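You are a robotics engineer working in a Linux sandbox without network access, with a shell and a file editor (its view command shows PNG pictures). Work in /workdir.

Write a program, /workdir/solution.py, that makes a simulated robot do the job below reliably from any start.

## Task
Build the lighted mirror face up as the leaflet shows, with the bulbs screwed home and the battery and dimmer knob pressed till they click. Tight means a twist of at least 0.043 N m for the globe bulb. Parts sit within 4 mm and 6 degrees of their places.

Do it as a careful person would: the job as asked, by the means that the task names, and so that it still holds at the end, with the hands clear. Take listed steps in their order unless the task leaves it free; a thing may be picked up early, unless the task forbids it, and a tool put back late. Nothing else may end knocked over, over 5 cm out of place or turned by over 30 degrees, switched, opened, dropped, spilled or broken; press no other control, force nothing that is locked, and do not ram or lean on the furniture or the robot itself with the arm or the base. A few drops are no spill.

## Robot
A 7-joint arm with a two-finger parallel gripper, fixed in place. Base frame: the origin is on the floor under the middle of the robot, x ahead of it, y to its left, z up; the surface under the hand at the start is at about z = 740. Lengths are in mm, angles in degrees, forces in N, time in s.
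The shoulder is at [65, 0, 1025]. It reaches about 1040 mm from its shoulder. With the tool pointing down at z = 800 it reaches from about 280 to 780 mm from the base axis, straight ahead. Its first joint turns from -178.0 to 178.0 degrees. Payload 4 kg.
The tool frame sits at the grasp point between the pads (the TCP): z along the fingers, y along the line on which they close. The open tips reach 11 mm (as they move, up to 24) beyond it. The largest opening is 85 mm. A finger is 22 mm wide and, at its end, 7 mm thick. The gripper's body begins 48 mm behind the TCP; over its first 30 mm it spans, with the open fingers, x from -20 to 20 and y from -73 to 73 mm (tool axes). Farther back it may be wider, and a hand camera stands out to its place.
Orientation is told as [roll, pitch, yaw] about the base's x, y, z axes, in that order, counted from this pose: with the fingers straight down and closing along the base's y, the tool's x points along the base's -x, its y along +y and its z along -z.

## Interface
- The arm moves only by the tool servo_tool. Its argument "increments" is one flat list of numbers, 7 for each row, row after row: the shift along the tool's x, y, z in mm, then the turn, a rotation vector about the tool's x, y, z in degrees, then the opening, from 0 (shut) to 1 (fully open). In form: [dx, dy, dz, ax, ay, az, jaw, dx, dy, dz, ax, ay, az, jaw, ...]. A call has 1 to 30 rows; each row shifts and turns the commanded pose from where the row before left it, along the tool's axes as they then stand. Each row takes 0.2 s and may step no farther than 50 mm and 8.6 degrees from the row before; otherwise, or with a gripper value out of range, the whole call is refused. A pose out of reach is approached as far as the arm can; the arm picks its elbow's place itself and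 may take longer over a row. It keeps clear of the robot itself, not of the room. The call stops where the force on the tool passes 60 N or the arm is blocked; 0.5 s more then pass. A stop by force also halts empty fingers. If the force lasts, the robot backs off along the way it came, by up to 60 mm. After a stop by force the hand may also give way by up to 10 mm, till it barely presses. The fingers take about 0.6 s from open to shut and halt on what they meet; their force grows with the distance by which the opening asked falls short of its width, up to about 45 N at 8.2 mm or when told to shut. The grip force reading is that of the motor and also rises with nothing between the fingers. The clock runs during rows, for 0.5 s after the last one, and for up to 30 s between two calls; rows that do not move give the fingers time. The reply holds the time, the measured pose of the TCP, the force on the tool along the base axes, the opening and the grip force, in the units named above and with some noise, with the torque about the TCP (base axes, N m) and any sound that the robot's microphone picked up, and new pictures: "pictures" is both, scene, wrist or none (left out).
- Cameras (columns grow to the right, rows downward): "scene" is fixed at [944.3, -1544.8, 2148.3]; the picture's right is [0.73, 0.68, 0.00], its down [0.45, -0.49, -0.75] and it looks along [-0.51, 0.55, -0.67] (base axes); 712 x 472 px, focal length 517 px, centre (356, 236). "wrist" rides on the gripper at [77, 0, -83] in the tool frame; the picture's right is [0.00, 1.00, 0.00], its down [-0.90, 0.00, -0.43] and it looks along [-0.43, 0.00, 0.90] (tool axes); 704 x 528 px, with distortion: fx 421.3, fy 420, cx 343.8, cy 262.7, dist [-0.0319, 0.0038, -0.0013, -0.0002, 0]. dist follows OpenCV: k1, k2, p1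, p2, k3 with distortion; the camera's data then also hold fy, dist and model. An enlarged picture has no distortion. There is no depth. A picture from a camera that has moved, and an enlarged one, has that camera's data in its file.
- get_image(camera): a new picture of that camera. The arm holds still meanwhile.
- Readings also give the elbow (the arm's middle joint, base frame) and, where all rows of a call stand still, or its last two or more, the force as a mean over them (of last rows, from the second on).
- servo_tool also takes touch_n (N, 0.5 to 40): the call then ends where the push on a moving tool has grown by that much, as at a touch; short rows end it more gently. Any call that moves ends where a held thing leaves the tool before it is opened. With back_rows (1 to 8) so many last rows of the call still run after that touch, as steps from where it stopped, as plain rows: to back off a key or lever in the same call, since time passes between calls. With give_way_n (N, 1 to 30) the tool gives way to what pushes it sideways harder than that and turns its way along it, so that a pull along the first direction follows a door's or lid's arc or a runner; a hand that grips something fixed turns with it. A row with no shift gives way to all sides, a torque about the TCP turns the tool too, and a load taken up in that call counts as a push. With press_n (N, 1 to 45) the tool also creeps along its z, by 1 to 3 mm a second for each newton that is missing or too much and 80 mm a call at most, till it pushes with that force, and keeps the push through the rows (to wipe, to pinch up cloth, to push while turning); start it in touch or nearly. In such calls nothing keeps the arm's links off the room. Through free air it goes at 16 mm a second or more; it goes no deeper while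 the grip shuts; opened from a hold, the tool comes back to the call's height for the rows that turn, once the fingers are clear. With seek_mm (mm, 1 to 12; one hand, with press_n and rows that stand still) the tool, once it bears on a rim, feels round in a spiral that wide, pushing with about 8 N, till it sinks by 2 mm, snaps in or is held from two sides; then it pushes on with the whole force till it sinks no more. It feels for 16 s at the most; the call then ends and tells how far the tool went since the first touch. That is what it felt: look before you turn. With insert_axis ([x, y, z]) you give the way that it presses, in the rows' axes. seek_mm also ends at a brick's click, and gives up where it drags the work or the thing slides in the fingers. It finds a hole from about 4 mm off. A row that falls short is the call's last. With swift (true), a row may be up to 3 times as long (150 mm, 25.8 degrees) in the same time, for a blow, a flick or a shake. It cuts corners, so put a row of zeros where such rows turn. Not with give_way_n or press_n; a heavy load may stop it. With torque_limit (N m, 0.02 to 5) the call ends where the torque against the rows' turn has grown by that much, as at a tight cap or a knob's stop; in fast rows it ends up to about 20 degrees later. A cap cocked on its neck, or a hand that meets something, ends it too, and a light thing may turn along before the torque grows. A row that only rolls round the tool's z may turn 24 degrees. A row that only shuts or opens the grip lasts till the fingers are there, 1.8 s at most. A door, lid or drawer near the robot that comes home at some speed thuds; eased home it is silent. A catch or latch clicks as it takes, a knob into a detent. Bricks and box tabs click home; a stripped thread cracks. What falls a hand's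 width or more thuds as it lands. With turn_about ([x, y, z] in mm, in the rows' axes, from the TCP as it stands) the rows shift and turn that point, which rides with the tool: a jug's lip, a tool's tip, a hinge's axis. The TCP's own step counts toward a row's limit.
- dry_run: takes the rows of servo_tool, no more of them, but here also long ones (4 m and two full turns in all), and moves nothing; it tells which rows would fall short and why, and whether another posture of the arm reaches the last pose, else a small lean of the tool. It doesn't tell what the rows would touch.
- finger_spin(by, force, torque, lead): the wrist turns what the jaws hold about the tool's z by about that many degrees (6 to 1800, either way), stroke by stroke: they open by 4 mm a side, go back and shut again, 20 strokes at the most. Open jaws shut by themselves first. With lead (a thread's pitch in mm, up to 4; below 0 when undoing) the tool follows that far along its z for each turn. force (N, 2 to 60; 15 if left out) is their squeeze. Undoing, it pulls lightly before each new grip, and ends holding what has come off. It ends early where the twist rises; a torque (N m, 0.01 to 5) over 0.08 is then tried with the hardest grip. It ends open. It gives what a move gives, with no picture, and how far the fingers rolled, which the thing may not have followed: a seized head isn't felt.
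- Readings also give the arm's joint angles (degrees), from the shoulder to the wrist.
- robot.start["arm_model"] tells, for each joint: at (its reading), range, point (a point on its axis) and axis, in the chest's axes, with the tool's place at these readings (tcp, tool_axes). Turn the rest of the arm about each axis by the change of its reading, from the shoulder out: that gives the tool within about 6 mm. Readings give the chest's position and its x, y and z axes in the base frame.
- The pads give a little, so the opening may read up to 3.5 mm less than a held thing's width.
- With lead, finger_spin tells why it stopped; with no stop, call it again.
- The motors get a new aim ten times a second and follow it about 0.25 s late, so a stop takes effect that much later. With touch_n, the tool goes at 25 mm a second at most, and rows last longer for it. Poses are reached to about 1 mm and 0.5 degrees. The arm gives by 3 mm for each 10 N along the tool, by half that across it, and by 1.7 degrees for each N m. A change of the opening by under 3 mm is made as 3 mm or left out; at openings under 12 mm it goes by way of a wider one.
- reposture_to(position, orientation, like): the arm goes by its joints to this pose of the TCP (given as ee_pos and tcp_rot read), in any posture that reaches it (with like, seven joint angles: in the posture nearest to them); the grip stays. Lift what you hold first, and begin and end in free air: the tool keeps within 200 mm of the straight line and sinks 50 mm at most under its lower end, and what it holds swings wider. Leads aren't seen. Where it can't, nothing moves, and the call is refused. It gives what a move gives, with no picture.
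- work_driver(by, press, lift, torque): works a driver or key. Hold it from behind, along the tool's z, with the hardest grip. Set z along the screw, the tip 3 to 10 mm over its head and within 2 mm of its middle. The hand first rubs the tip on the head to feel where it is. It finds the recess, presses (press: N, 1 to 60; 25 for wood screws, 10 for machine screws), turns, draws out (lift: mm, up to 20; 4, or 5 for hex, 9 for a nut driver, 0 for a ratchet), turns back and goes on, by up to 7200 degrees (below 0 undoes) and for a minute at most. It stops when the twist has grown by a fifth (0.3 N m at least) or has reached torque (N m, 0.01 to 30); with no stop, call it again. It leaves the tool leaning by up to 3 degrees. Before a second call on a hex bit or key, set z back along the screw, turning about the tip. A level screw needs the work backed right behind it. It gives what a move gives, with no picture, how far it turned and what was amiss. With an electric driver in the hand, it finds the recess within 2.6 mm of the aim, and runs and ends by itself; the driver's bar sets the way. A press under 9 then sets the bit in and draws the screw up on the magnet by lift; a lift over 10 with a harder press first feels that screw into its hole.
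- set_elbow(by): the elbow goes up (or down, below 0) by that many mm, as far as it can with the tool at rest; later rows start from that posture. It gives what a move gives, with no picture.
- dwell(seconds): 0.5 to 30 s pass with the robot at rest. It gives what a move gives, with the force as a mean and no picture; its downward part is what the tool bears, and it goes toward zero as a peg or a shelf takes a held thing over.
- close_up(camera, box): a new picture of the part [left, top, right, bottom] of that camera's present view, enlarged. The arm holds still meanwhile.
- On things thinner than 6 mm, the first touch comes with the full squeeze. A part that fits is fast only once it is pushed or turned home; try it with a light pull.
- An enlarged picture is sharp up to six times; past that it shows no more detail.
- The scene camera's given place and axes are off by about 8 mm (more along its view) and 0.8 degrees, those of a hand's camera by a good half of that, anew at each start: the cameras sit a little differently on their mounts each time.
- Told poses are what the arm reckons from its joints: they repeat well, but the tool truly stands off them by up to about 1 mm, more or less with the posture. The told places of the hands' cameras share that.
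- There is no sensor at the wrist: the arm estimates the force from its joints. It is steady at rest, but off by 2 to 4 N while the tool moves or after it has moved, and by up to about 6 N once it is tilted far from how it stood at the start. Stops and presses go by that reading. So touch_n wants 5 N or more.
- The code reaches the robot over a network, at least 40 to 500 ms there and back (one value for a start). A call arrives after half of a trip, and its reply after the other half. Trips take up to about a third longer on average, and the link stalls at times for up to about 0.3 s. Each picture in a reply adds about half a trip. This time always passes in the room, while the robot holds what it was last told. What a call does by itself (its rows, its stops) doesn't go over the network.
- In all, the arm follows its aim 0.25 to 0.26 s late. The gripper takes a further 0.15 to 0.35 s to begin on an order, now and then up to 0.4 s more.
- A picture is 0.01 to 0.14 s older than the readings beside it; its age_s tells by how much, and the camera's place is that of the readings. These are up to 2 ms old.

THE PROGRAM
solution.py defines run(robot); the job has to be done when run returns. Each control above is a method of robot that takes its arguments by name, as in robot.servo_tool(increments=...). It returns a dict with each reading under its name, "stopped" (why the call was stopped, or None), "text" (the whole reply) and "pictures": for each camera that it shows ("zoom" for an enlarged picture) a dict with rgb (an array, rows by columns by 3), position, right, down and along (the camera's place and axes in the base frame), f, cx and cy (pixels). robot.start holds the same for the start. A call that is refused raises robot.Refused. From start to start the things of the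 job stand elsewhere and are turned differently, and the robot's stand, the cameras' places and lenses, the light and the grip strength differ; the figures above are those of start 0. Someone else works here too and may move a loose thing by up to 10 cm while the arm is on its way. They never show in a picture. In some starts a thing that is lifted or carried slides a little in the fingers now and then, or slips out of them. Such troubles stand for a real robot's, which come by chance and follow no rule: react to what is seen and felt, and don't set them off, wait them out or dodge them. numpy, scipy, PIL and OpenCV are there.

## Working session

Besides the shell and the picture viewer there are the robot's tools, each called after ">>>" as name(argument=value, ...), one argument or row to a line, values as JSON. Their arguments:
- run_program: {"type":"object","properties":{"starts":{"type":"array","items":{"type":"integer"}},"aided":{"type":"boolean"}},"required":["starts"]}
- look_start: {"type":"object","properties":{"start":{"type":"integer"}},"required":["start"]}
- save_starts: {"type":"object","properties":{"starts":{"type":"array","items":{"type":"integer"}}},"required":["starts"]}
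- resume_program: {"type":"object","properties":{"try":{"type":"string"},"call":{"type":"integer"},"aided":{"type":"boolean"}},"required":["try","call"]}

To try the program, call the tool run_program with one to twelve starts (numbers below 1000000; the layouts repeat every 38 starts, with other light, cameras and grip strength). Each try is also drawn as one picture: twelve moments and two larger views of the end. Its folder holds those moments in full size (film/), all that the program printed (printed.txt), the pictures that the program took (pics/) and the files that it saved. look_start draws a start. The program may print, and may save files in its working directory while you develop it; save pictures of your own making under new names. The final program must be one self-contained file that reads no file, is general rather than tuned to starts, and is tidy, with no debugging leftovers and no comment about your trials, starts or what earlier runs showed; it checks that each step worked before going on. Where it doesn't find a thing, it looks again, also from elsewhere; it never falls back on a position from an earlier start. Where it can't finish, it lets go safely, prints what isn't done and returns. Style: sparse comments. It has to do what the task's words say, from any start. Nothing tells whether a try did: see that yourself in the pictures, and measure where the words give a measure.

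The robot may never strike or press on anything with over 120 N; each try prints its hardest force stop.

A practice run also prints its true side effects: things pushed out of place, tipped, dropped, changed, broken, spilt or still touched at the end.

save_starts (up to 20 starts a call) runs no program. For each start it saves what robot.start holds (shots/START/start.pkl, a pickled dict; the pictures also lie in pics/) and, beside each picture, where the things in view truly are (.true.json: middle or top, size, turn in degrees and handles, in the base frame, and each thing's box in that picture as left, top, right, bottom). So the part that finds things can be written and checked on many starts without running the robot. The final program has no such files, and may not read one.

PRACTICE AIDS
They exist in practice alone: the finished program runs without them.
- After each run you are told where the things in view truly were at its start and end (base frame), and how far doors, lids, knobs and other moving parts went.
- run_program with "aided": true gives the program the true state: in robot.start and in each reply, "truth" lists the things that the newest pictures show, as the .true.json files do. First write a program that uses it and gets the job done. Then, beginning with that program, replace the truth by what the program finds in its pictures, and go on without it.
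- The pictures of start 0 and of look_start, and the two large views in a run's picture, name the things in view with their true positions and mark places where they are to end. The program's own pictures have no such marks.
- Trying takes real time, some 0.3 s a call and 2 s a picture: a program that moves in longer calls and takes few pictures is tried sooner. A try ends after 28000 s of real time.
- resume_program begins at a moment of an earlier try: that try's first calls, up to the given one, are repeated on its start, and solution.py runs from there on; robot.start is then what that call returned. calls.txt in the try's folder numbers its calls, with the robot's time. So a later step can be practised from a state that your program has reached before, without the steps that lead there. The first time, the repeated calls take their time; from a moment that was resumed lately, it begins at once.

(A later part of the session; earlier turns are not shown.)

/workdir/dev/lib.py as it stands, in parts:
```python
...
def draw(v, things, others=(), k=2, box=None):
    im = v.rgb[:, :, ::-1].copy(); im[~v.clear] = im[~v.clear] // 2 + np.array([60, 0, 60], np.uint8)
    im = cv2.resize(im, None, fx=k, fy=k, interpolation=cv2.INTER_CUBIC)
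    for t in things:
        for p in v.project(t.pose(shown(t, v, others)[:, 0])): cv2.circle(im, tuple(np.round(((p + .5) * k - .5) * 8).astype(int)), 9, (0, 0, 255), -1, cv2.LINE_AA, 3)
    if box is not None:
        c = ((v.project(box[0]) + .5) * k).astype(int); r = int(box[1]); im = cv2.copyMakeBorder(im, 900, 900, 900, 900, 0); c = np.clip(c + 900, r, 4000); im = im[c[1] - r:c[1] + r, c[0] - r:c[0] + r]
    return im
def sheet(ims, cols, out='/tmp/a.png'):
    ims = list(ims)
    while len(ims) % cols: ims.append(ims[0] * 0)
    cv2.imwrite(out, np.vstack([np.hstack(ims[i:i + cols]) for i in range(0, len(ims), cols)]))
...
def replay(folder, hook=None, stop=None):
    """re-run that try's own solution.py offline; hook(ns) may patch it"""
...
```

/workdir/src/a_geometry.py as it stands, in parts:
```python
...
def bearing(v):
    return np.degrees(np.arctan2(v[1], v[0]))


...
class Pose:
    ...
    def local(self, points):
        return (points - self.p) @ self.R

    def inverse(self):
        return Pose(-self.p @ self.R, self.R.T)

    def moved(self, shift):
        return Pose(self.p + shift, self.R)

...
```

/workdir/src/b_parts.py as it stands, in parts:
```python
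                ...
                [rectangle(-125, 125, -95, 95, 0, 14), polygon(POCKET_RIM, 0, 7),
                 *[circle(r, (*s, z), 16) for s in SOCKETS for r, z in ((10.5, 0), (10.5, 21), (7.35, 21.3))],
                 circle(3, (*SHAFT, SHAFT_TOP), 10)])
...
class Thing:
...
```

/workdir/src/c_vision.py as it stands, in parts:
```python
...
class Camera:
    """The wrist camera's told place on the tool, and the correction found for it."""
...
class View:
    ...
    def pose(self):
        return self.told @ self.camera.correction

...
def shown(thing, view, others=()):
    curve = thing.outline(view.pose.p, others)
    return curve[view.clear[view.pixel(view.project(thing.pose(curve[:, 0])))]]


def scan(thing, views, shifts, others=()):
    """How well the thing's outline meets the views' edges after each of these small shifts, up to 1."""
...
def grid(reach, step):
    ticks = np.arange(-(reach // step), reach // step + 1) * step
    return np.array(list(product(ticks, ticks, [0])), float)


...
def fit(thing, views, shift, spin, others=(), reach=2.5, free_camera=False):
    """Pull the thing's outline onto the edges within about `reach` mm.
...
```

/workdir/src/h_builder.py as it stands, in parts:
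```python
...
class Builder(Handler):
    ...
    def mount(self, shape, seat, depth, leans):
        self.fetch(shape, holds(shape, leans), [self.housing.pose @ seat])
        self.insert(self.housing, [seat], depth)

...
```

View /workdir/start0/pics/000_scene.png

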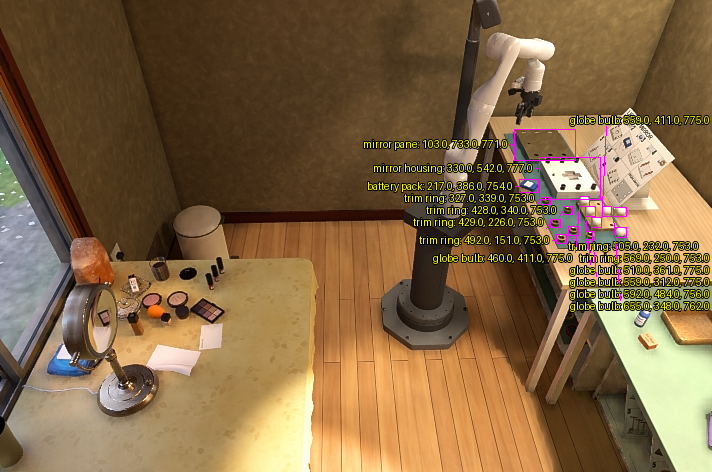

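```bash
cd /workdir; ls runs; cat runs/021_start1/log.txt | cut -c1-220 | head -120; ls runs/021_start1
```

```text
002_start1
004_start0
005_start0
006_start0
007_start0
008_start0
009_start0
010_start0
011_start0
012_start0
013_start0
014_start0
015_start0
016_start0
017_start0
018_start0
019_start1
019_start24
019_start7
020_start22
020_start24
020_start33
021_start1
022_start1
023_start1
[3] housing [330.66 470.46 776.05] -44.78
[15] calibrated 0.76 [329.54 470.58 785.21] [ 1.27  0.81 -8.67] [-0.13 -0.43  0.27]
[36] tray 0.61 [255.22  34.97  21.41] [ 0.11  0.05 -0.01]
[36] leaflet 0.89 [-51.7  158.33   4.73] [-0.9   5.42  3.45]
[36] pane 0.78 [-294.98  -25.25   32.57] [0.01 0.05 0.01]
[36] found battery@[   1 -189   13] t8/9 err[-0.  -0.6 -1.2] yaw0.3
[36] found bulb@[ 381 -118   25] t67/68 err[ 0.6 -0.1 -0.7] bulb@[325  70  43] t0/0 err[-0.1 -0.9 -0.8] bulb@[255   0  43] t0/0 err[-0.2 -1.  -0.6] bulb@[255  70  43] t0/0 err[ 0.4 -0.3 -0.8] bulb@[184 192  18] t70/68 er
[36] found ring@[ 321 -138   13] t2/0 err[ 0.1  0.  -0.8] ring@[379 -22  13] t0/0 err[ 0.1 -0.1 -0.8] ring@[ 238 -130   13] t1/0 err[-0.  -0.8 -1. ] ring@[199 -67  13] t0/0 err[ 0.  -0.7 -1.1] ring@[309 -72  12] t1/0 err
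[36] found knob@[  85 -165   15] t8/0 err[-0.1 -0.5 -0.1]
[39] pick battery@[   1 -188   14] t9/9 err[-0.2 -0.2 -0.5] yaw0.0 0.94 moved [-0.13  0.35  0.72] lean 0.0 jaw 60 roll -21.37 ease 34.1
[42] gripped 44.7 [-0.29  0.   17.77]
[46] in hand battery@[ 57  11 115] t1/0 err[0.2 0.1 0.2] yaw-0.4 [0.9  0.83] change [-0.18 -0.1   5.8 ] [ 0.28 -0.84  0.08]
[46] track housing 0.81 [ 0.24  0.14 -0.09]
[48] in hand battery@[-1 10 81] t0/1 err[ 0.3 -0.5 -0.7] yaw0.2 [0.93 0.85] change [-0.26 -0.04  0.4 ] [-0.08 -0.02  0.1 ]
[48] track housing 0.58 [-0.5   0.23 -0.05]
[50] entry [-0.09  0.1   0.48] battery@[-1 10 58] t0/1 err[  0.2  -0.8 -23.5] yaw-0.3
[51] lowered [ 0.71 -0.2   0.18] None [1.4, 0.1, 2.8]
[57] touched [ 0.55  0.47 -1.41]
[58] HEARD ['heard: snap']
[58] pressed 25 [  0.75   0.87 -11.11] [-3.2, -6.5, 25.0]
[61] confirm battery@[ 0 10 36] t0/0 err[-0.6 -1.  -0.9] yaw0.0 0.0 [0. 0. 0.]
[67] pane pane@[-295  -25   33] t0/0 err[ 0.1 -0.6 -0.4] yaw-0.0 0.81 [-294.99  -25.24   33.07]
[68] pane plan -30 15
[75] lifted 2.9 [107.4, 75.7, -33.3, 78.6, 105.0, 109.4, 124.1] [ 0.03  0.9  -0.46]
[78] probe [-0.12  0.14  0.14] [0.33 0.35 0.14]
[89] seated pane@[-1  1 49] t0/0 err[ 0.3 -0.1 -0.4] yaw-0.3 0.58 [-0.65  0.66  3.  ] 0.19
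[89] track housing 0.63 [ 0.47 -0.25  1.2 ]
[92] pick ring@[ 237 -130   13] t1/0 err[-0.3 -0.  -1.1] 0.76 moved [-0.31  0.78 -0.07] lean 0.0 jaw 50 roll -76.6 ease 74.68
[95] gripped 34.8 [-0.33  0.   18.88]
[99] in hand ring@[-160   52  130] t1/1 err[-0.5  0.3 -0.8] [0.84 0.76] change [-0.18 -0.15 -0.24] [-0.57 -0.46 -0.  ]
[99] track housing 0.77 [-0.04  0.32  0.1 ]
[101] in hand ring@[-106   68  104] t0/1 err[ 0.4  0.4 -0.3] [0.77 0.69] change [ 0.15 -0.03 -0.16] [-0.05 -0.24 -0.  ]
[101] track housing 0.68 [ 0.02  0.01 -0.47]
[103] entry [ 0.44  0.13 -0.58] ring@[-105   69   79] t0/1 err[  1.9   0.5 -24.8]
[104] lowered [ 0.14 -0.17  0.12] None [-0.9, 1.2, 2.0]
[107] confirm ring@[-105   68   56] t0/0 err[-0.5 -0.3 -0.7] 0.74 [ 0.52 -0.43 -0.54]
[110] pick ring@[ -91 -175   13] t0/0 err[-0.3 -0.2 -1. ] 0.79 moved [-0.34  0.51  0.32] lean 0.0 jaw 50 roll -93.57 ease 82.8
[113] gripped 34.1 [ 0.    0.   20.43]
[117] in hand ring@[145  28 130] t1/1 err[ 0.6 -1.2 -1.6] [0.78 0.72] change [-0.53  0.01 -2.2 ] [-0.08 -0.35  0.  ]
[117] track housing 0.73 [ 0.08 -0.04 -0.21]
[119] in hand ring@[104  69 105] t1/0 err[ 0.   0.3 -0.2] [0.78 0.68] change [ 0.61 -0.15 -0.88] [ 0.39 -0.15  0.  ]
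[119] track housing 0.7 [-0.04 -0.03 -0.02]
[121] entry [-0.21  0.31 -0.38] ring@[105  69  79] t0/0 err[ -0.   -0.8 -25.6]
[122] lowered [ 0.29  0.11 -0.08] None [-0.5, 0.7, 3.2]
[125] confirm ring@[105  68  56] t1/0 err[ 0.1 -0.6 -0.4] 0.71 [ 0.26 -0.3  -0.11]
[128] pick ring@[ 320 -138   13] t1/0 err[-0.4  0.7 -1. ] 0.77 moved [-0.48  0.66 -0.19] lean 0.0 jaw 50 roll -64.24 ease 83.89
[131] gripped 34.8 [ 0.47  0.   20.01]
[135] in hand ring@[-58  28 126] t1/1 err[ 0.4  0.4 -0.4] [0.8  0.72] change [ 0.04 -0.1  -0.66] [-0.55 -0.21 -0.  ]
[135] track housing 0.63 [-0.11  0.66  1.01]
[137] in hand ring@[-106    0  105] t1/1 err[ 0.1 -0.4 -0.2] [0.84 0.76] change [ 0.08 -0.01 -0.09] [-0.14  0.08  0.  ]
[137] track housing 0.54 [-0.21 -0.23  0.12]
[139] entry [-0.23  0.26  0.31] ring@[-106    0   81] t0/1 err[ -0.1  -0.1 -24. ]
[140] lowered [ 0.67 -0.24 -0.79] None [-0.8, 1.2, 1.8]
[143] confirm ring@[-105    1   57] t0/0 err[-0.4  0.6  0. ] 0.8 [ 0.36  0.33 -0.71]
[146] pick ring@[198 -67  12] t1/0 err[-0.4  0.3 -1.3] 0.75 moved [-0.37  0.97 -0.18] lean 0.0 jaw 50 roll -82.9 ease 80.8
[149] gripped 34.1 [ 0.17  0.   19.77]
[153] in hand ring@[ 48   0 129] t1/0 err[ 0.2  0.  -0.1] [0.8  0.72] change [ 0.11 -0.12 -0.76] [-0.17 -1.02 -0.  ]
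[153] track housing 0.52 [-0.41 -0.26 -0.09]
[155] in hand ring@[105   0 106] t0/1 err[-0.3  0.1 -0.7] [0.8  0.72] change [ 0.08  0.   -0.11] [ 0.04 -0.05  0.  ]
[155] track housing 0.5 [-0.08 -0.11 -0.99]
[157] entry [0.02 0.02 0.58] ring@[104   0  80] t0/1 err[ -0.5   1.2 -26.6]
[158] lowered [-0.48  0.52  0.08] None [-0.4, -0.4, 2.1]
[161] confirm ring@[104   1  56] t1/0 err[-0.4  0.4 -0.2] 0.69 [-0.16  0.17 -0.06]
[164] pick ring@[309 -72  12] t1/0 err[-0.  -0.3 -1.1] 0.79 moved [-0.4   0.76  0.05] lean 0.0 jaw 50 roll -69.6 ease 78.83
[167] gripped 34.3 [-0.08  0.   19.73]
[171] in hand ring@[-56 -96 127] t1/1 err[0.4 0.2 0. ] [0.85 0.77] change [-0.33 -0.12 -0.53] [-0.48 -0.55 -0.  ]
[171] track housing 0.61 [ 0.69 -0.35  1.11]
[173] in hand ring@[-106  -68  104] t1/1 err[-0.1  0.2 -0.5] [0.83 0.75] change [ 0.08  0.02 -0.02] [-0.18  0.14  0.  ]
[173] track housing 0.56 [-0.11 -0.11  0.05]
[175] entry [ 0.12  0.58 -0.22] ring@[-106  -67   80] t0/1 err[  0.5   1.1 -24.4]
[176] lowered [-0.28 -0.12  3.08] stopped in row 8: the force on the tool changed by as much as was asked; the commanded pose now lies on the row's line, as far along as the tool got [-0.7, 0.3, 1.0]
[179] confirm ring@[-105  -67   56] t0/0 err[-0.1  0.1 -0.4] 0.76 [ 0.68  0.13 -1.26]
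[182] pick ring@[379 -22  13] t0/0 err[-0.2  0.4 -0.7] 0.84 moved [-0.31  0.57  0.06] lean 0.0 jaw 50 roll -64.48 ease 67.81
[185] gripped 34.1 [ 0.39  0.   19.04]
[189] in hand ring@[ 144 -109  128] t0/0 err[ 0.2 -0.3 -0.9] [0.8  0.72] change [-0.4  -0.13  1.  ] [ 0.03 -0.19 -0.  ]
[189] track housing 0.88 [ 2.27  1.01 -1.32]
[191] in hand ring@[105 -67 102] t0/1 err[-0.3 -0.4 -0.5] [0.78 0.7 ] change [ 0.05  0.   -0.11] [ 0.25 -0.32  0.  ]
[191] track housing 0.63 [-0.4  -0.2  -0.49]
[193] entry [ 0.42  0.05 -0.14] ring@[105 -67  79] t0/1 err[ -0.7  -0.2 -23.9]
[194] lowered [-0.18 -0.35  0.36] None [-0.1, 0.7, 3.6]
[197] confirm ring@[105 -68  56] t0/0 err[-0.2 -0.6 -0.7] 0.74 [ 0.21 -0.14  0.1 ]
[200] pick bulb@[ 245 -205   18] t81/80 err[ 0.2 -1.1 -0.7] 0.86 moved [0.02 0.26 0.49] lean 28.0 jaw 45.6 roll 107.47 ease 28.35
[203] gripped 37.2 [ 0.5   0.   14.43]
[207] in hand bulb@[-112   69  188] t4/4 err[-0.   0.3 -0.3] [0.87 0.79] change [ 0.15 -0.16  0.13] [ 3.89 -0.94 -0.  ]
[207] track housing 0.5 [-0.47 -2.93  2.37]
[209] in hand bulb@[-100   70  133] t1/0 err[-0.7 -0.2 -0.6] [0.81 0.73] change [ 0.07 -0.06 -0.11] [ 0.25 -0.21  0.  ]
[209] track housing 0.63 [-0.32  1.01 -0.35]
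[211] entry [ 0.39 -0.43  0.53] bulb@[-102   69  109] t0/0 err[ -2.7   0.8 -24.5]
[212] lowered [ 0.49 -0.13  3.93] stopped in row 4: the force on the tool changed by as much as was asked; the commanded pose now lies on the row's line, as far along as the tool got [-0.3, 1.2, 0.7]
[213] STOPPED stopped in row 10: it sank and bears again, or is held from two sides; the commanded pose is now the measured one
[213] SOUGHT [-2.71  2.57 -2.47] stopped in row 10: it sank and bears again, or is held from two sides; the commanded pose is now the measured one
[213] real time 335.22 cpu 35.24
calls.pkl
calls.txt
film
film.png
log.txt
pics
printed.txt
solution.py
```

```bash
cd /workdir; cat runs/022_start1/log.txt | cut -c1-200 | head -60; sed -i 's/for r, z in ((10.5, 0), (10.5, 21), (7.35, 21.3))/for r, z in ((10.5, 0), (10.1, 21.9), (7.85, 22.2))/' src/b_parts.py; grep -n "7.85" src/b_parts.py
cat > /tmp/t9.py <<'EOF'
exec(open('/workdir/dev/lib.py').read())
import copy
REC=[]
def hook(ns):
    old=ns['Handler'].track
    def track(s,host,views,load=None):
        r=ns['replay']; T=r.calls[r.i-1][2].get('truth') or []
        REC.append((r.i,[(t.shape.name,t.pose.p.copy(),t.pose.R.copy()) for t in [*s.things,*filter(None,[load])]],views,T,s.frame))
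        return old(s,host,views,load)
    ns['Handler'].track=track
replay('021_start1',hook)
out=[]
for i,th,views,T,fr in REC:
    out.append((i,th,[(dict(position=v.told.p,right=v.told.R[:,0],down=v.told.R[:,1],along=v.told.R[:,2],rgb=v.rgb,f=v.focal[0],fy=v.focal[1],cx=v.centre[0]+.5,cy=v.centre[1]+.5,dist=v.lens),v.width) for v in views],T,(fr.p,fr.R)))
c=views[0].camera
pickle.dump((out,(c.mount.p,c.mount.R,c.correction.p,c.correction.R)),open('/workdir/data/track21.pkl','wb'))
print(len(out))
EOF
python /tmp/t9.py
```

```text
[3] housing [330.66 470.46 776.05] -44.78
[15] calibrated 0.76 [329.54 470.58 785.21] [ 1.27  0.81 -8.67] [-0.13 -0.43  0.27]
[36] tray 0.61 [255.22  34.97  21.41] [ 0.11  0.05 -0.01]
[36] leaflet 0.89 [-51.7  158.33   4.73] [-0.9   5.42  3.45]
[36] pane 0.78 [-294.98  -25.25   32.57] [0.01 0.05 0.01]
[36] found battery@[   1 -189   13] t8/9 err[-0.  -0.6 -1.2] yaw0.3
[36] found bulb@[ 381 -118   25] t67/68 err[ 0.6 -0.1 -0.7] bulb@[325  70  43] t0/0 err[-0.1 -0.9 -0.8] bulb@[255   0  43] t0/0 err[-0.2 -1.  -0.6] bulb@[255  70  43] t0/0 err[ 0.4 -0.3 -0.8] bulb@[18
[36] found ring@[ 321 -138   13] t2/0 err[ 0.1  0.  -0.8] ring@[379 -22  13] t0/0 err[ 0.1 -0.1 -0.8] ring@[ 238 -130   13] t1/0 err[-0.  -0.8 -1. ] ring@[199 -67  13] t0/0 err[ 0.  -0.7 -1.1] ring@[3
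[36] found knob@[  85 -165   15] t8/0 err[-0.1 -0.5 -0.1]
[39] pick battery@[   1 -188   14] t9/9 err[-0.2 -0.2 -0.5] yaw0.0 0.94 moved [-0.13  0.35  0.72] lean 0.0 jaw 60 roll -21.37 ease 34.1
[42] gripped 44.7 [-0.29  0.   17.77]
[46] in hand battery@[ 57  11 115] t1/0 err[0.2 0.1 0.2] yaw-0.4 [0.9  0.83] change [-0.18 -0.1   5.8 ] [ 0.28 -0.84  0.08]
[46] track housing 0.81 [ 0.24  0.14 -0.09]
[48] in hand battery@[-1 10 81] t0/1 err[ 0.3 -0.5 -0.7] yaw0.2 [0.93 0.85] change [-0.26 -0.04  0.4 ] [-0.08 -0.02  0.1 ]
[48] track housing 0.58 [-0.5   0.23 -0.05]
[50] entry [-0.09  0.1   0.48] battery@[-1 10 58] t0/1 err[  0.2  -0.8 -23.5] yaw-0.3
[51] lowered [ 0.71 -0.2   0.18] None [1.4, 0.1, 2.8]
[57] touched [ 0.55  0.47 -1.41]
[58] HEARD ['heard: snap']
[58] pressed 25 [  0.75   0.87 -11.11] [-3.2, -6.5, 25.0]
[61] confirm battery@[ 0 10 36] t0/0 err[-0.6 -1.  -0.9] yaw0.0 0.0 [0. 0. 0.]
[67] pane pane@[-295  -25   33] t0/0 err[ 0.1 -0.6 -0.4] yaw-0.0 0.81 [-294.99  -25.24   33.07]
[68] pane plan -30 15
[75] lifted 2.9 [107.4, 75.7, -33.3, 78.6, 105.0, 109.4, 124.1] [ 0.03  0.9  -0.46]
[78] probe [-0.12  0.14  0.14] [0.33 0.35 0.14]
[89] seated pane@[-1  1 49] t0/0 err[ 0.3 -0.1 -0.4] yaw-0.3 0.58 [-0.65  0.66  3.  ] 0.19
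[89] track housing 0.63 [ 0.47 -0.25  1.2 ]
[92] pick ring@[ 237 -130   13] t1/0 err[-0.3 -0.  -1.1] 0.76 moved [-0.31  0.78 -0.07] lean 0.0 jaw 50 roll -76.6 ease 74.68
[95] gripped 34.8 [-0.33  0.   18.88]
[99] in hand ring@[-160   52  130] t1/1 err[-0.5  0.3 -0.8] [0.84 0.76] change [-0.18 -0.15 -0.24] [-0.57 -0.46 -0.  ]
[99] track housing 0.77 [-0.04  0.32  0.1 ]
[101] in hand ring@[-106   68  104] t0/1 err[ 0.4  0.4 -0.3] [0.77 0.69] change [ 0.15 -0.03 -0.16] [-0.05 -0.24 -0.  ]
[101] track housing 0.68 [ 0.02  0.01 -0.47]
[103] entry [ 0.44  0.13 -0.58] ring@[-105   69   79] t0/1 err[  1.9   0.5 -24.8]
[104] lowered [ 0.14 -0.17  0.12] None [-0.9, 1.2, 2.0]
[107] confirm ring@[-105   68   56] t0/0 err[-0.5 -0.3 -0.7] 0.74 [ 0.52 -0.43 -0.54]
[110] pick ring@[ -91 -175   13] t0/0 err[-0.3 -0.2 -1. ] 0.79 moved [-0.34  0.51  0.32] lean 0.0 jaw 50 roll -93.57 ease 82.8
[113] gripped 34.1 [ 0.    0.   20.43]
[117] in hand ring@[145  28 130] t1/1 err[ 0.6 -1.2 -1.6] [0.78 0.72] change [-0.53  0.01 -2.2 ] [-0.08 -0.35  0.  ]
[117] track housing 0.73 [ 0.08 -0.04 -0.21]
[119] in hand ring@[104  69 105] t1/0 err[ 0.   0.3 -0.2] [0.78 0.68] change [ 0.61 -0.15 -0.88] [ 0.39 -0.15  0.  ]
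[119] track housing 0.7 [-0.04 -0.03 -0.02]
[121] entry [-0.21  0.31 -0.38] ring@[105  69  79] t0/0 err[ -0.   -0.8 -25.6]
[122] lowered [ 0.29  0.11 -0.08] None [-0.5, 0.7, 3.2]
[125] confirm ring@[105  68  56] t1/0 err[ 0.1 -0.6 -0.4] 0.71 [ 0.26 -0.3  -0.11]
[128] pick ring@[ 320 -138   13] t1/0 err[-0.4  0.7 -1. ] 0.77 moved [-0.48  0.66 -0.19] lean 0.0 jaw 50 roll -64.24 ease 83.89
[131] gripped 34.8 [ 0.47  0.   20.01]
[135] in hand ring@[-58  28 126] t1/1 err[ 0.4  0.4 -0.4] [0.8  0.72] change [ 0.04 -0.1  -0.66] [-0.55 -0.21 -0.  ]
[135] track housing 0.63 [-0.11  0.66  1.01]
[137] in hand ring@[-106    0  105] t1/1 err[ 0.1 -0.4 -0.2] [0.84 0.76] change [ 0.08 -0.01 -0.09] [-0.14  0.08  0.  ]
[137] track housing 0.54 [-0.21 -0.23  0.12]
[139] entry [-0.23  0.26  0.31] ring@[-106    0   81] t0/1 err[ -0.1  -0.1 -24. ]
[140] lowered [ 0.67 -0.24 -0.79] None [-0.8, 1.2, 1.8]
[143] confirm ring@[-105    1   57] t0/0 err[-0.4  0.6  0. ] 0.8 [ 0.36  0.33 -0.71]
[146] pick ring@[198 -67  12] t1/0 err[-0.4  0.3 -1.3] 0.75 moved [-0.37  0.97 -0.18] lean 0.0 jaw 50 roll -82.9 ease 80.8
[149] gripped 34.1 [ 0.17  0.   19.77]
[153] in hand ring@[ 48   0 129] t1/0 err[ 0.2  0.  -0.1] [0.8  0.72] change [ 0.11 -0.12 -0.76] [-0.17 -1.02 -0.  ]
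[153] track housing 0.52 [-0.41 -0.26 -0.09]
[155] in hand ring@[105   0 106] t0/1 err[-0.3  0.1 -0.7] [0.8  0.72] change [ 0.08  0.   -0.11] [ 0.04 -0.05  0.  ]
[155] track housing 0.5 [-0.08 -0.11 -0.99]
23:                 *[circle(r, (*s, z), 16) for s in SOCKETS for r, z in ((10.5, 0), (10.1, 21.9), (7.85, 22.2))],
17
```

```bash
cd /workdir; tail -32 runs/022_start1/log.txt | cut -c1-200
cat > /tmp/t10.py <<'EOF'
exec(open('/workdir/dev/lib.py').read())
out,c=pickle.load(open('/workdir/data/track21.pkl','rb'))
cam=Camera(Pose(c[0],c[1])); cam.correction=Pose(c[2],c[3]); cam.doubt=.6
H0=Pose(out[0][1][0][1],out[0][1][0][2])
ims=[]
for i,th,vs,T,fr in out:
    things=[Thing(globals()[n.upper()],Pose(p,R)) for n,p,R in th]
    views=[View(p,cam,w) for p,w in vs]
    t=[t for t in T if 'hous' in t['name']]
    h=things[0]; 
    # move built things back to H0
    D=H0@h.pose.inverse()
    for x in things[1:-1]:
        if abs(h.pose.local(x.pose.p)[0])<130 and abs(h.pose.local(x.pose.p)[1])<100: x.pose=D@x.pose
    res=[]
    for off in ((0,0,0),(2,-1.5,0)):
        h.pose=H0.moved(off)
        sh=grid(4,.5); sc=scan(h,views,sh,things); h.pose=h.pose.moved(sh[sc.argmax()]); s0=h.pose.p-H0.p
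        s=fit(h,views,(1,1,.01),(.01,.01,.15),things,reach=1.2)
        load=things[-1]; near=H0.local(load.pose.p)*(1,1,0)
        res.append(f"scan {s0[:2]} {sc.max():.2f} fit {(h.pose(near)-H0(near))[:2]} yaw {bearing(h.pose.R[:,0])-bearing(H0.R[:,0]):.2f} sc {s:.2f}")
    print(i,len(views),things[-1].shape.name,'truth',(np.array(t[0]['centre'])-H0.p)[:2] if t else None, round(t[0]['yaw']-bearing(H0.R[:,0]),2) if t else None,' | '.join(res), sum(len(shown(h,v,things)) for v in views))
    ims.append(draw(views[-1],[h],things,k=1))
sheet([ims[i] for i in (3,4,13,14,15,16)],2)
EOF
python /tmp/t10.py
```

```text
[200] pick bulb@[ 245 -205   18] t81/80 err[ 0.2 -1.1 -0.7] 0.86 moved [0.02 0.26 0.49] lean 28.0 jaw 45.6 roll 107.47 ease 28.35
[203] gripped 37.2 [ 0.5   0.   14.43]
[207] in hand bulb@[-112   69  188] t4/4 err[-0.   0.3 -0.3] [0.87 0.79] change [ 0.15 -0.16  0.13] [ 3.89 -0.94 -0.  ]
[207] track housing 0.5 [-0.47 -2.93  2.37]
[209] in hand bulb@[-100   70  133] t1/0 err[-0.7 -0.2 -0.6] [0.81 0.73] change [ 0.07 -0.06 -0.11] [ 0.25 -0.21  0.  ]
[209] track housing 0.63 [-0.32  1.01 -0.35]
[211] entry [ 0.39 -0.43  0.53] bulb@[-102   69  109] t0/0 err[ -2.7   0.8 -24.5]
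[212] lowered [ 0.49 -0.13  3.93] stopped in row 4: the force on the tool changed by as much as was asked; the commanded pose now lies on the row's line, as far along as the tool got [-0.3, 1.2, 0.7]
[213] STOPPED stopped in row 10: it sank and bears again, or is held from two sides; the commanded pose is now the measured one
[213] SOUGHT [-2.71  2.57 -2.47] stopped in row 10: it sank and bears again, or is held from two sides; the commanded pose is now the measured one
[214]    true [([330.0, 471.0, 777.0], 0, -45.0), ([304.0, 594.0, 829.0], 0, -19.0)]
[217]    true [([330.0, 471.0, 777.0], 0, -45.0), ([304.0, 594.0, 829.0], 0, -19.0)]
[220]    true [([330.0, 471.0, 777.0], 0, -45.0), ([304.0, 594.0, 829.0], 0, -19.0)]
[223] stroke 0 True 89.62 37.7 None F [-6.7, -0.1, -0.7] M [0.09 0.28 0.09] [0.28, -0.2, 0.1] [-4.06  1.   -0.58]
[226]    true [([330.0, 472.0, 777.0], 0, -45.0), ([305.0, 594.0, 829.0], 0, -90.0)]
[229] STOPPED stopped in row 12: the torque grew by the amount asked; the commanded pose is now the measured one
[229] stroke 1 False 80.84 37.7 stopped in row 12: the torque grew by the amount asked; the commanded pose is now the measured one F [-0.5, 0.0, -1.5] M [-0.34  0.13  0.15] [0.14, -0.37, 0.14] [-3.41 
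[230]    true [([330.0, 472.0, 777.0], 0, -45.0), ([305.0, 594.0, 828.0], 0, -171.0)]
[231] more 0 [0.03, -0.41, 0.09] [0.6, 0.1, -0.7] 28.67 None
[232] more 1 [0.1, -0.44, 0.03] [-1.2, 0.2, 0.1] 25.7 None
[233] more 2 [-0.04, -0.27, 0.01] [-1.1, 0.8, 0.9] 22.7 None
[234] more 3 [-0.02, -0.51, 0.03] [-1.7, 1.0, -0.4] 19.6 None
[235] more 4 [0.05, -0.04, 0.03] [-0.3, 0.8, 0.7] 16.4 None
[236] more 5 [0.14, -0.21, 0.15] [-0.4, 0.9, 0.9] 13.7 None
[237] more 6 [0.07, -0.25, 0.06] [-2.3, -1.6, 0.5] 10.47 None
[238] more 7 [0.09, -0.26, 0.14] [-3.2, -2.6, 0.8] 7.67 None
[239] more 8 [0.0, -0.35, 0.1] [-3.4, -2.6, 1.1] 4.4 None
[240] more 9 [0.17, -0.33, 0.13] [-3.1, -3.5, 0.6] 1.47 None
[241] more 10 [0.13, -0.11, 0.16] [-3.0, -4.1, 3.3] -1.53 None
[242] more 11 [-0.05, -0.31, 0.03] [-2.9, -2.3, 1.6] -4.53 None
[243]    true [([330.0, 472.0, 777.0], 0, -45.0), ([305.0, 594.0, 828.0], 0, 153.0)]
[243] real time 219.88 cpu 37.79
46 2 battery truth [0.46 0.42] 0.01 scan [0.  0.5] 0.64 fit [-0.13  0.41] yaw 0.05 sc 0.70 | scan [0.  0.5] 0.62 fit [-0.13  0.41] yaw 0.05 sc 0.70 225
48 2 battery truth [0.46 0.42] 0.01 scan [0.  0.5] 0.63 fit [-0.24  0.38] yaw 0.00 sc 0.60 | scan [0.  0.5] 0.63 fit [-0.24  0.38] yaw 0.00 sc 0.60 301
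89 2 battery truth [0.46 0.42] 0.01 scan [0.  0.5] 0.70 fit [0.15 0.16] yaw 0.02 sc 0.67 | scan [0. 0.] 0.71 fit [0.14 0.15] yaw 0.01 sc 0.67 554
99 2 ring truth [0.46 0.42] 0.01 scan [0. 0.] 0.66 fit [-0.34  0.39] yaw 0.19 sc 0.64 | scan [0. 0.] 0.66 fit [-0.34  0.39] yaw 0.19 sc 0.64 272
101 2 ring truth [0.46 0.42] 0.01 scan [0. 0.] 0.70 fit [-0.31  0.52] yaw 0.19 sc 0.67 | scan [0. 0.] 0.69 fit [-0.31  0.52] yaw 0.19 sc 0.67 249
117 2 ring truth [0.46 0.42] 0.01 scan [0.5 0.5] 0.57 fit [0.32 0.07] yaw -0.10 sc 0.62 | scan [0.  0.5] 0.57 fit [0.21 0.25] yaw 0.01 sc 0.62 175
119 2 ring truth [0.46 0.42] 0.01 scan [0.5 0.5] 0.59 fit [0.44 0.04] yaw -0.12 sc 0.67 | scan [0.  0.5] 0.60 fit [0.22 0.21] yaw -0.00 sc 0.67 159
135 2 ring truth [0.46 0.42] 0.01 scan [0.5 0.5] 0.68 fit [0.29 0.36] yaw -0.02 sc 0.60 | scan [0.  0.5] 0.67 fit [0.18 0.38] yaw -0.02 sc 0.60 327
137 2 ring truth [0.46 0.42] 0.01 scan [0.5 0.5] 0.70 fit [0.27 0.39] yaw -0.02 sc 0.63 | scan [0.5 0.5] 0.70 fit [0.27 0.39] yaw -0.02 sc 0.63 309
153 2 ring truth [0.46 0.42] 0.01 scan [-0.5  0.5] 0.66 fit [-0.33  0.37] yaw -0.00 sc 0.56 | scan [-0.5  0.5] 0.67 fit [-0.33  0.37] yaw -0.00 sc 0.56 326
155 2 ring truth [0.46 0.42] 0.01 scan [-0.5  0.5] 0.68 fit [-0.31  0.36] yaw 0.00 sc 0.58 | scan [-0.5  0.5] 0.68 fit [-0.31  0.36] yaw 0.00 sc 0.58 309
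171 2 ring truth [0.46 0.42] 0.01 scan [0.5 0. ] 0.69 fit [0.26 0.07] yaw -0.06 sc 0.62 | scan [0. 0.] 0.68 fit [0.23 0.05] yaw -0.04 sc 0.62 235
173 2 ring truth [0.46 0.42] 0.01 scan [0.5 0. ] 0.75 fit [0.31 0.11] yaw -0.07 sc 0.65 | scan [0.5 0. ] 0.74 fit [0.31 0.11] yaw -0.07 sc 0.65 216
189 2 ring truth [0.46 0.42] 0.01 scan [0.5 0. ] 0.60 fit [0.34 0.19] yaw 0.02 sc 0.65 | scan [0.5 0. ] 0.58 fit [0.34 0.19] yaw 0.02 sc 0.65 183
191 2 ring truth [0.46 0.42] 0.01 scan [0.5 0. ] 0.61 fit [0.25 0.24] yaw -0.01 sc 0.70 | scan [0.5 0. ] 0.62 fit [0.25 0.24] yaw -0.01 sc 0.70 163
207 2 bulb truth [0.46 0.42] 0.01 scan [0. 0.] 0.72 fit [0.23 0.05] yaw 0.01 sc 0.69 | scan [1. 0.] 0.73 fit [ 0.47 -0.08] yaw -0.07 sc 0.69 244
209 2 bulb truth [0.46 0.42] 0.01 scan [0. 0.] 0.72 fit [0.24 0.04] yaw 0.01 sc 0.69 | scan [1. 0.] 0.73 fit [ 0.46 -0.09] yaw -0.07 sc 0.69 244
```

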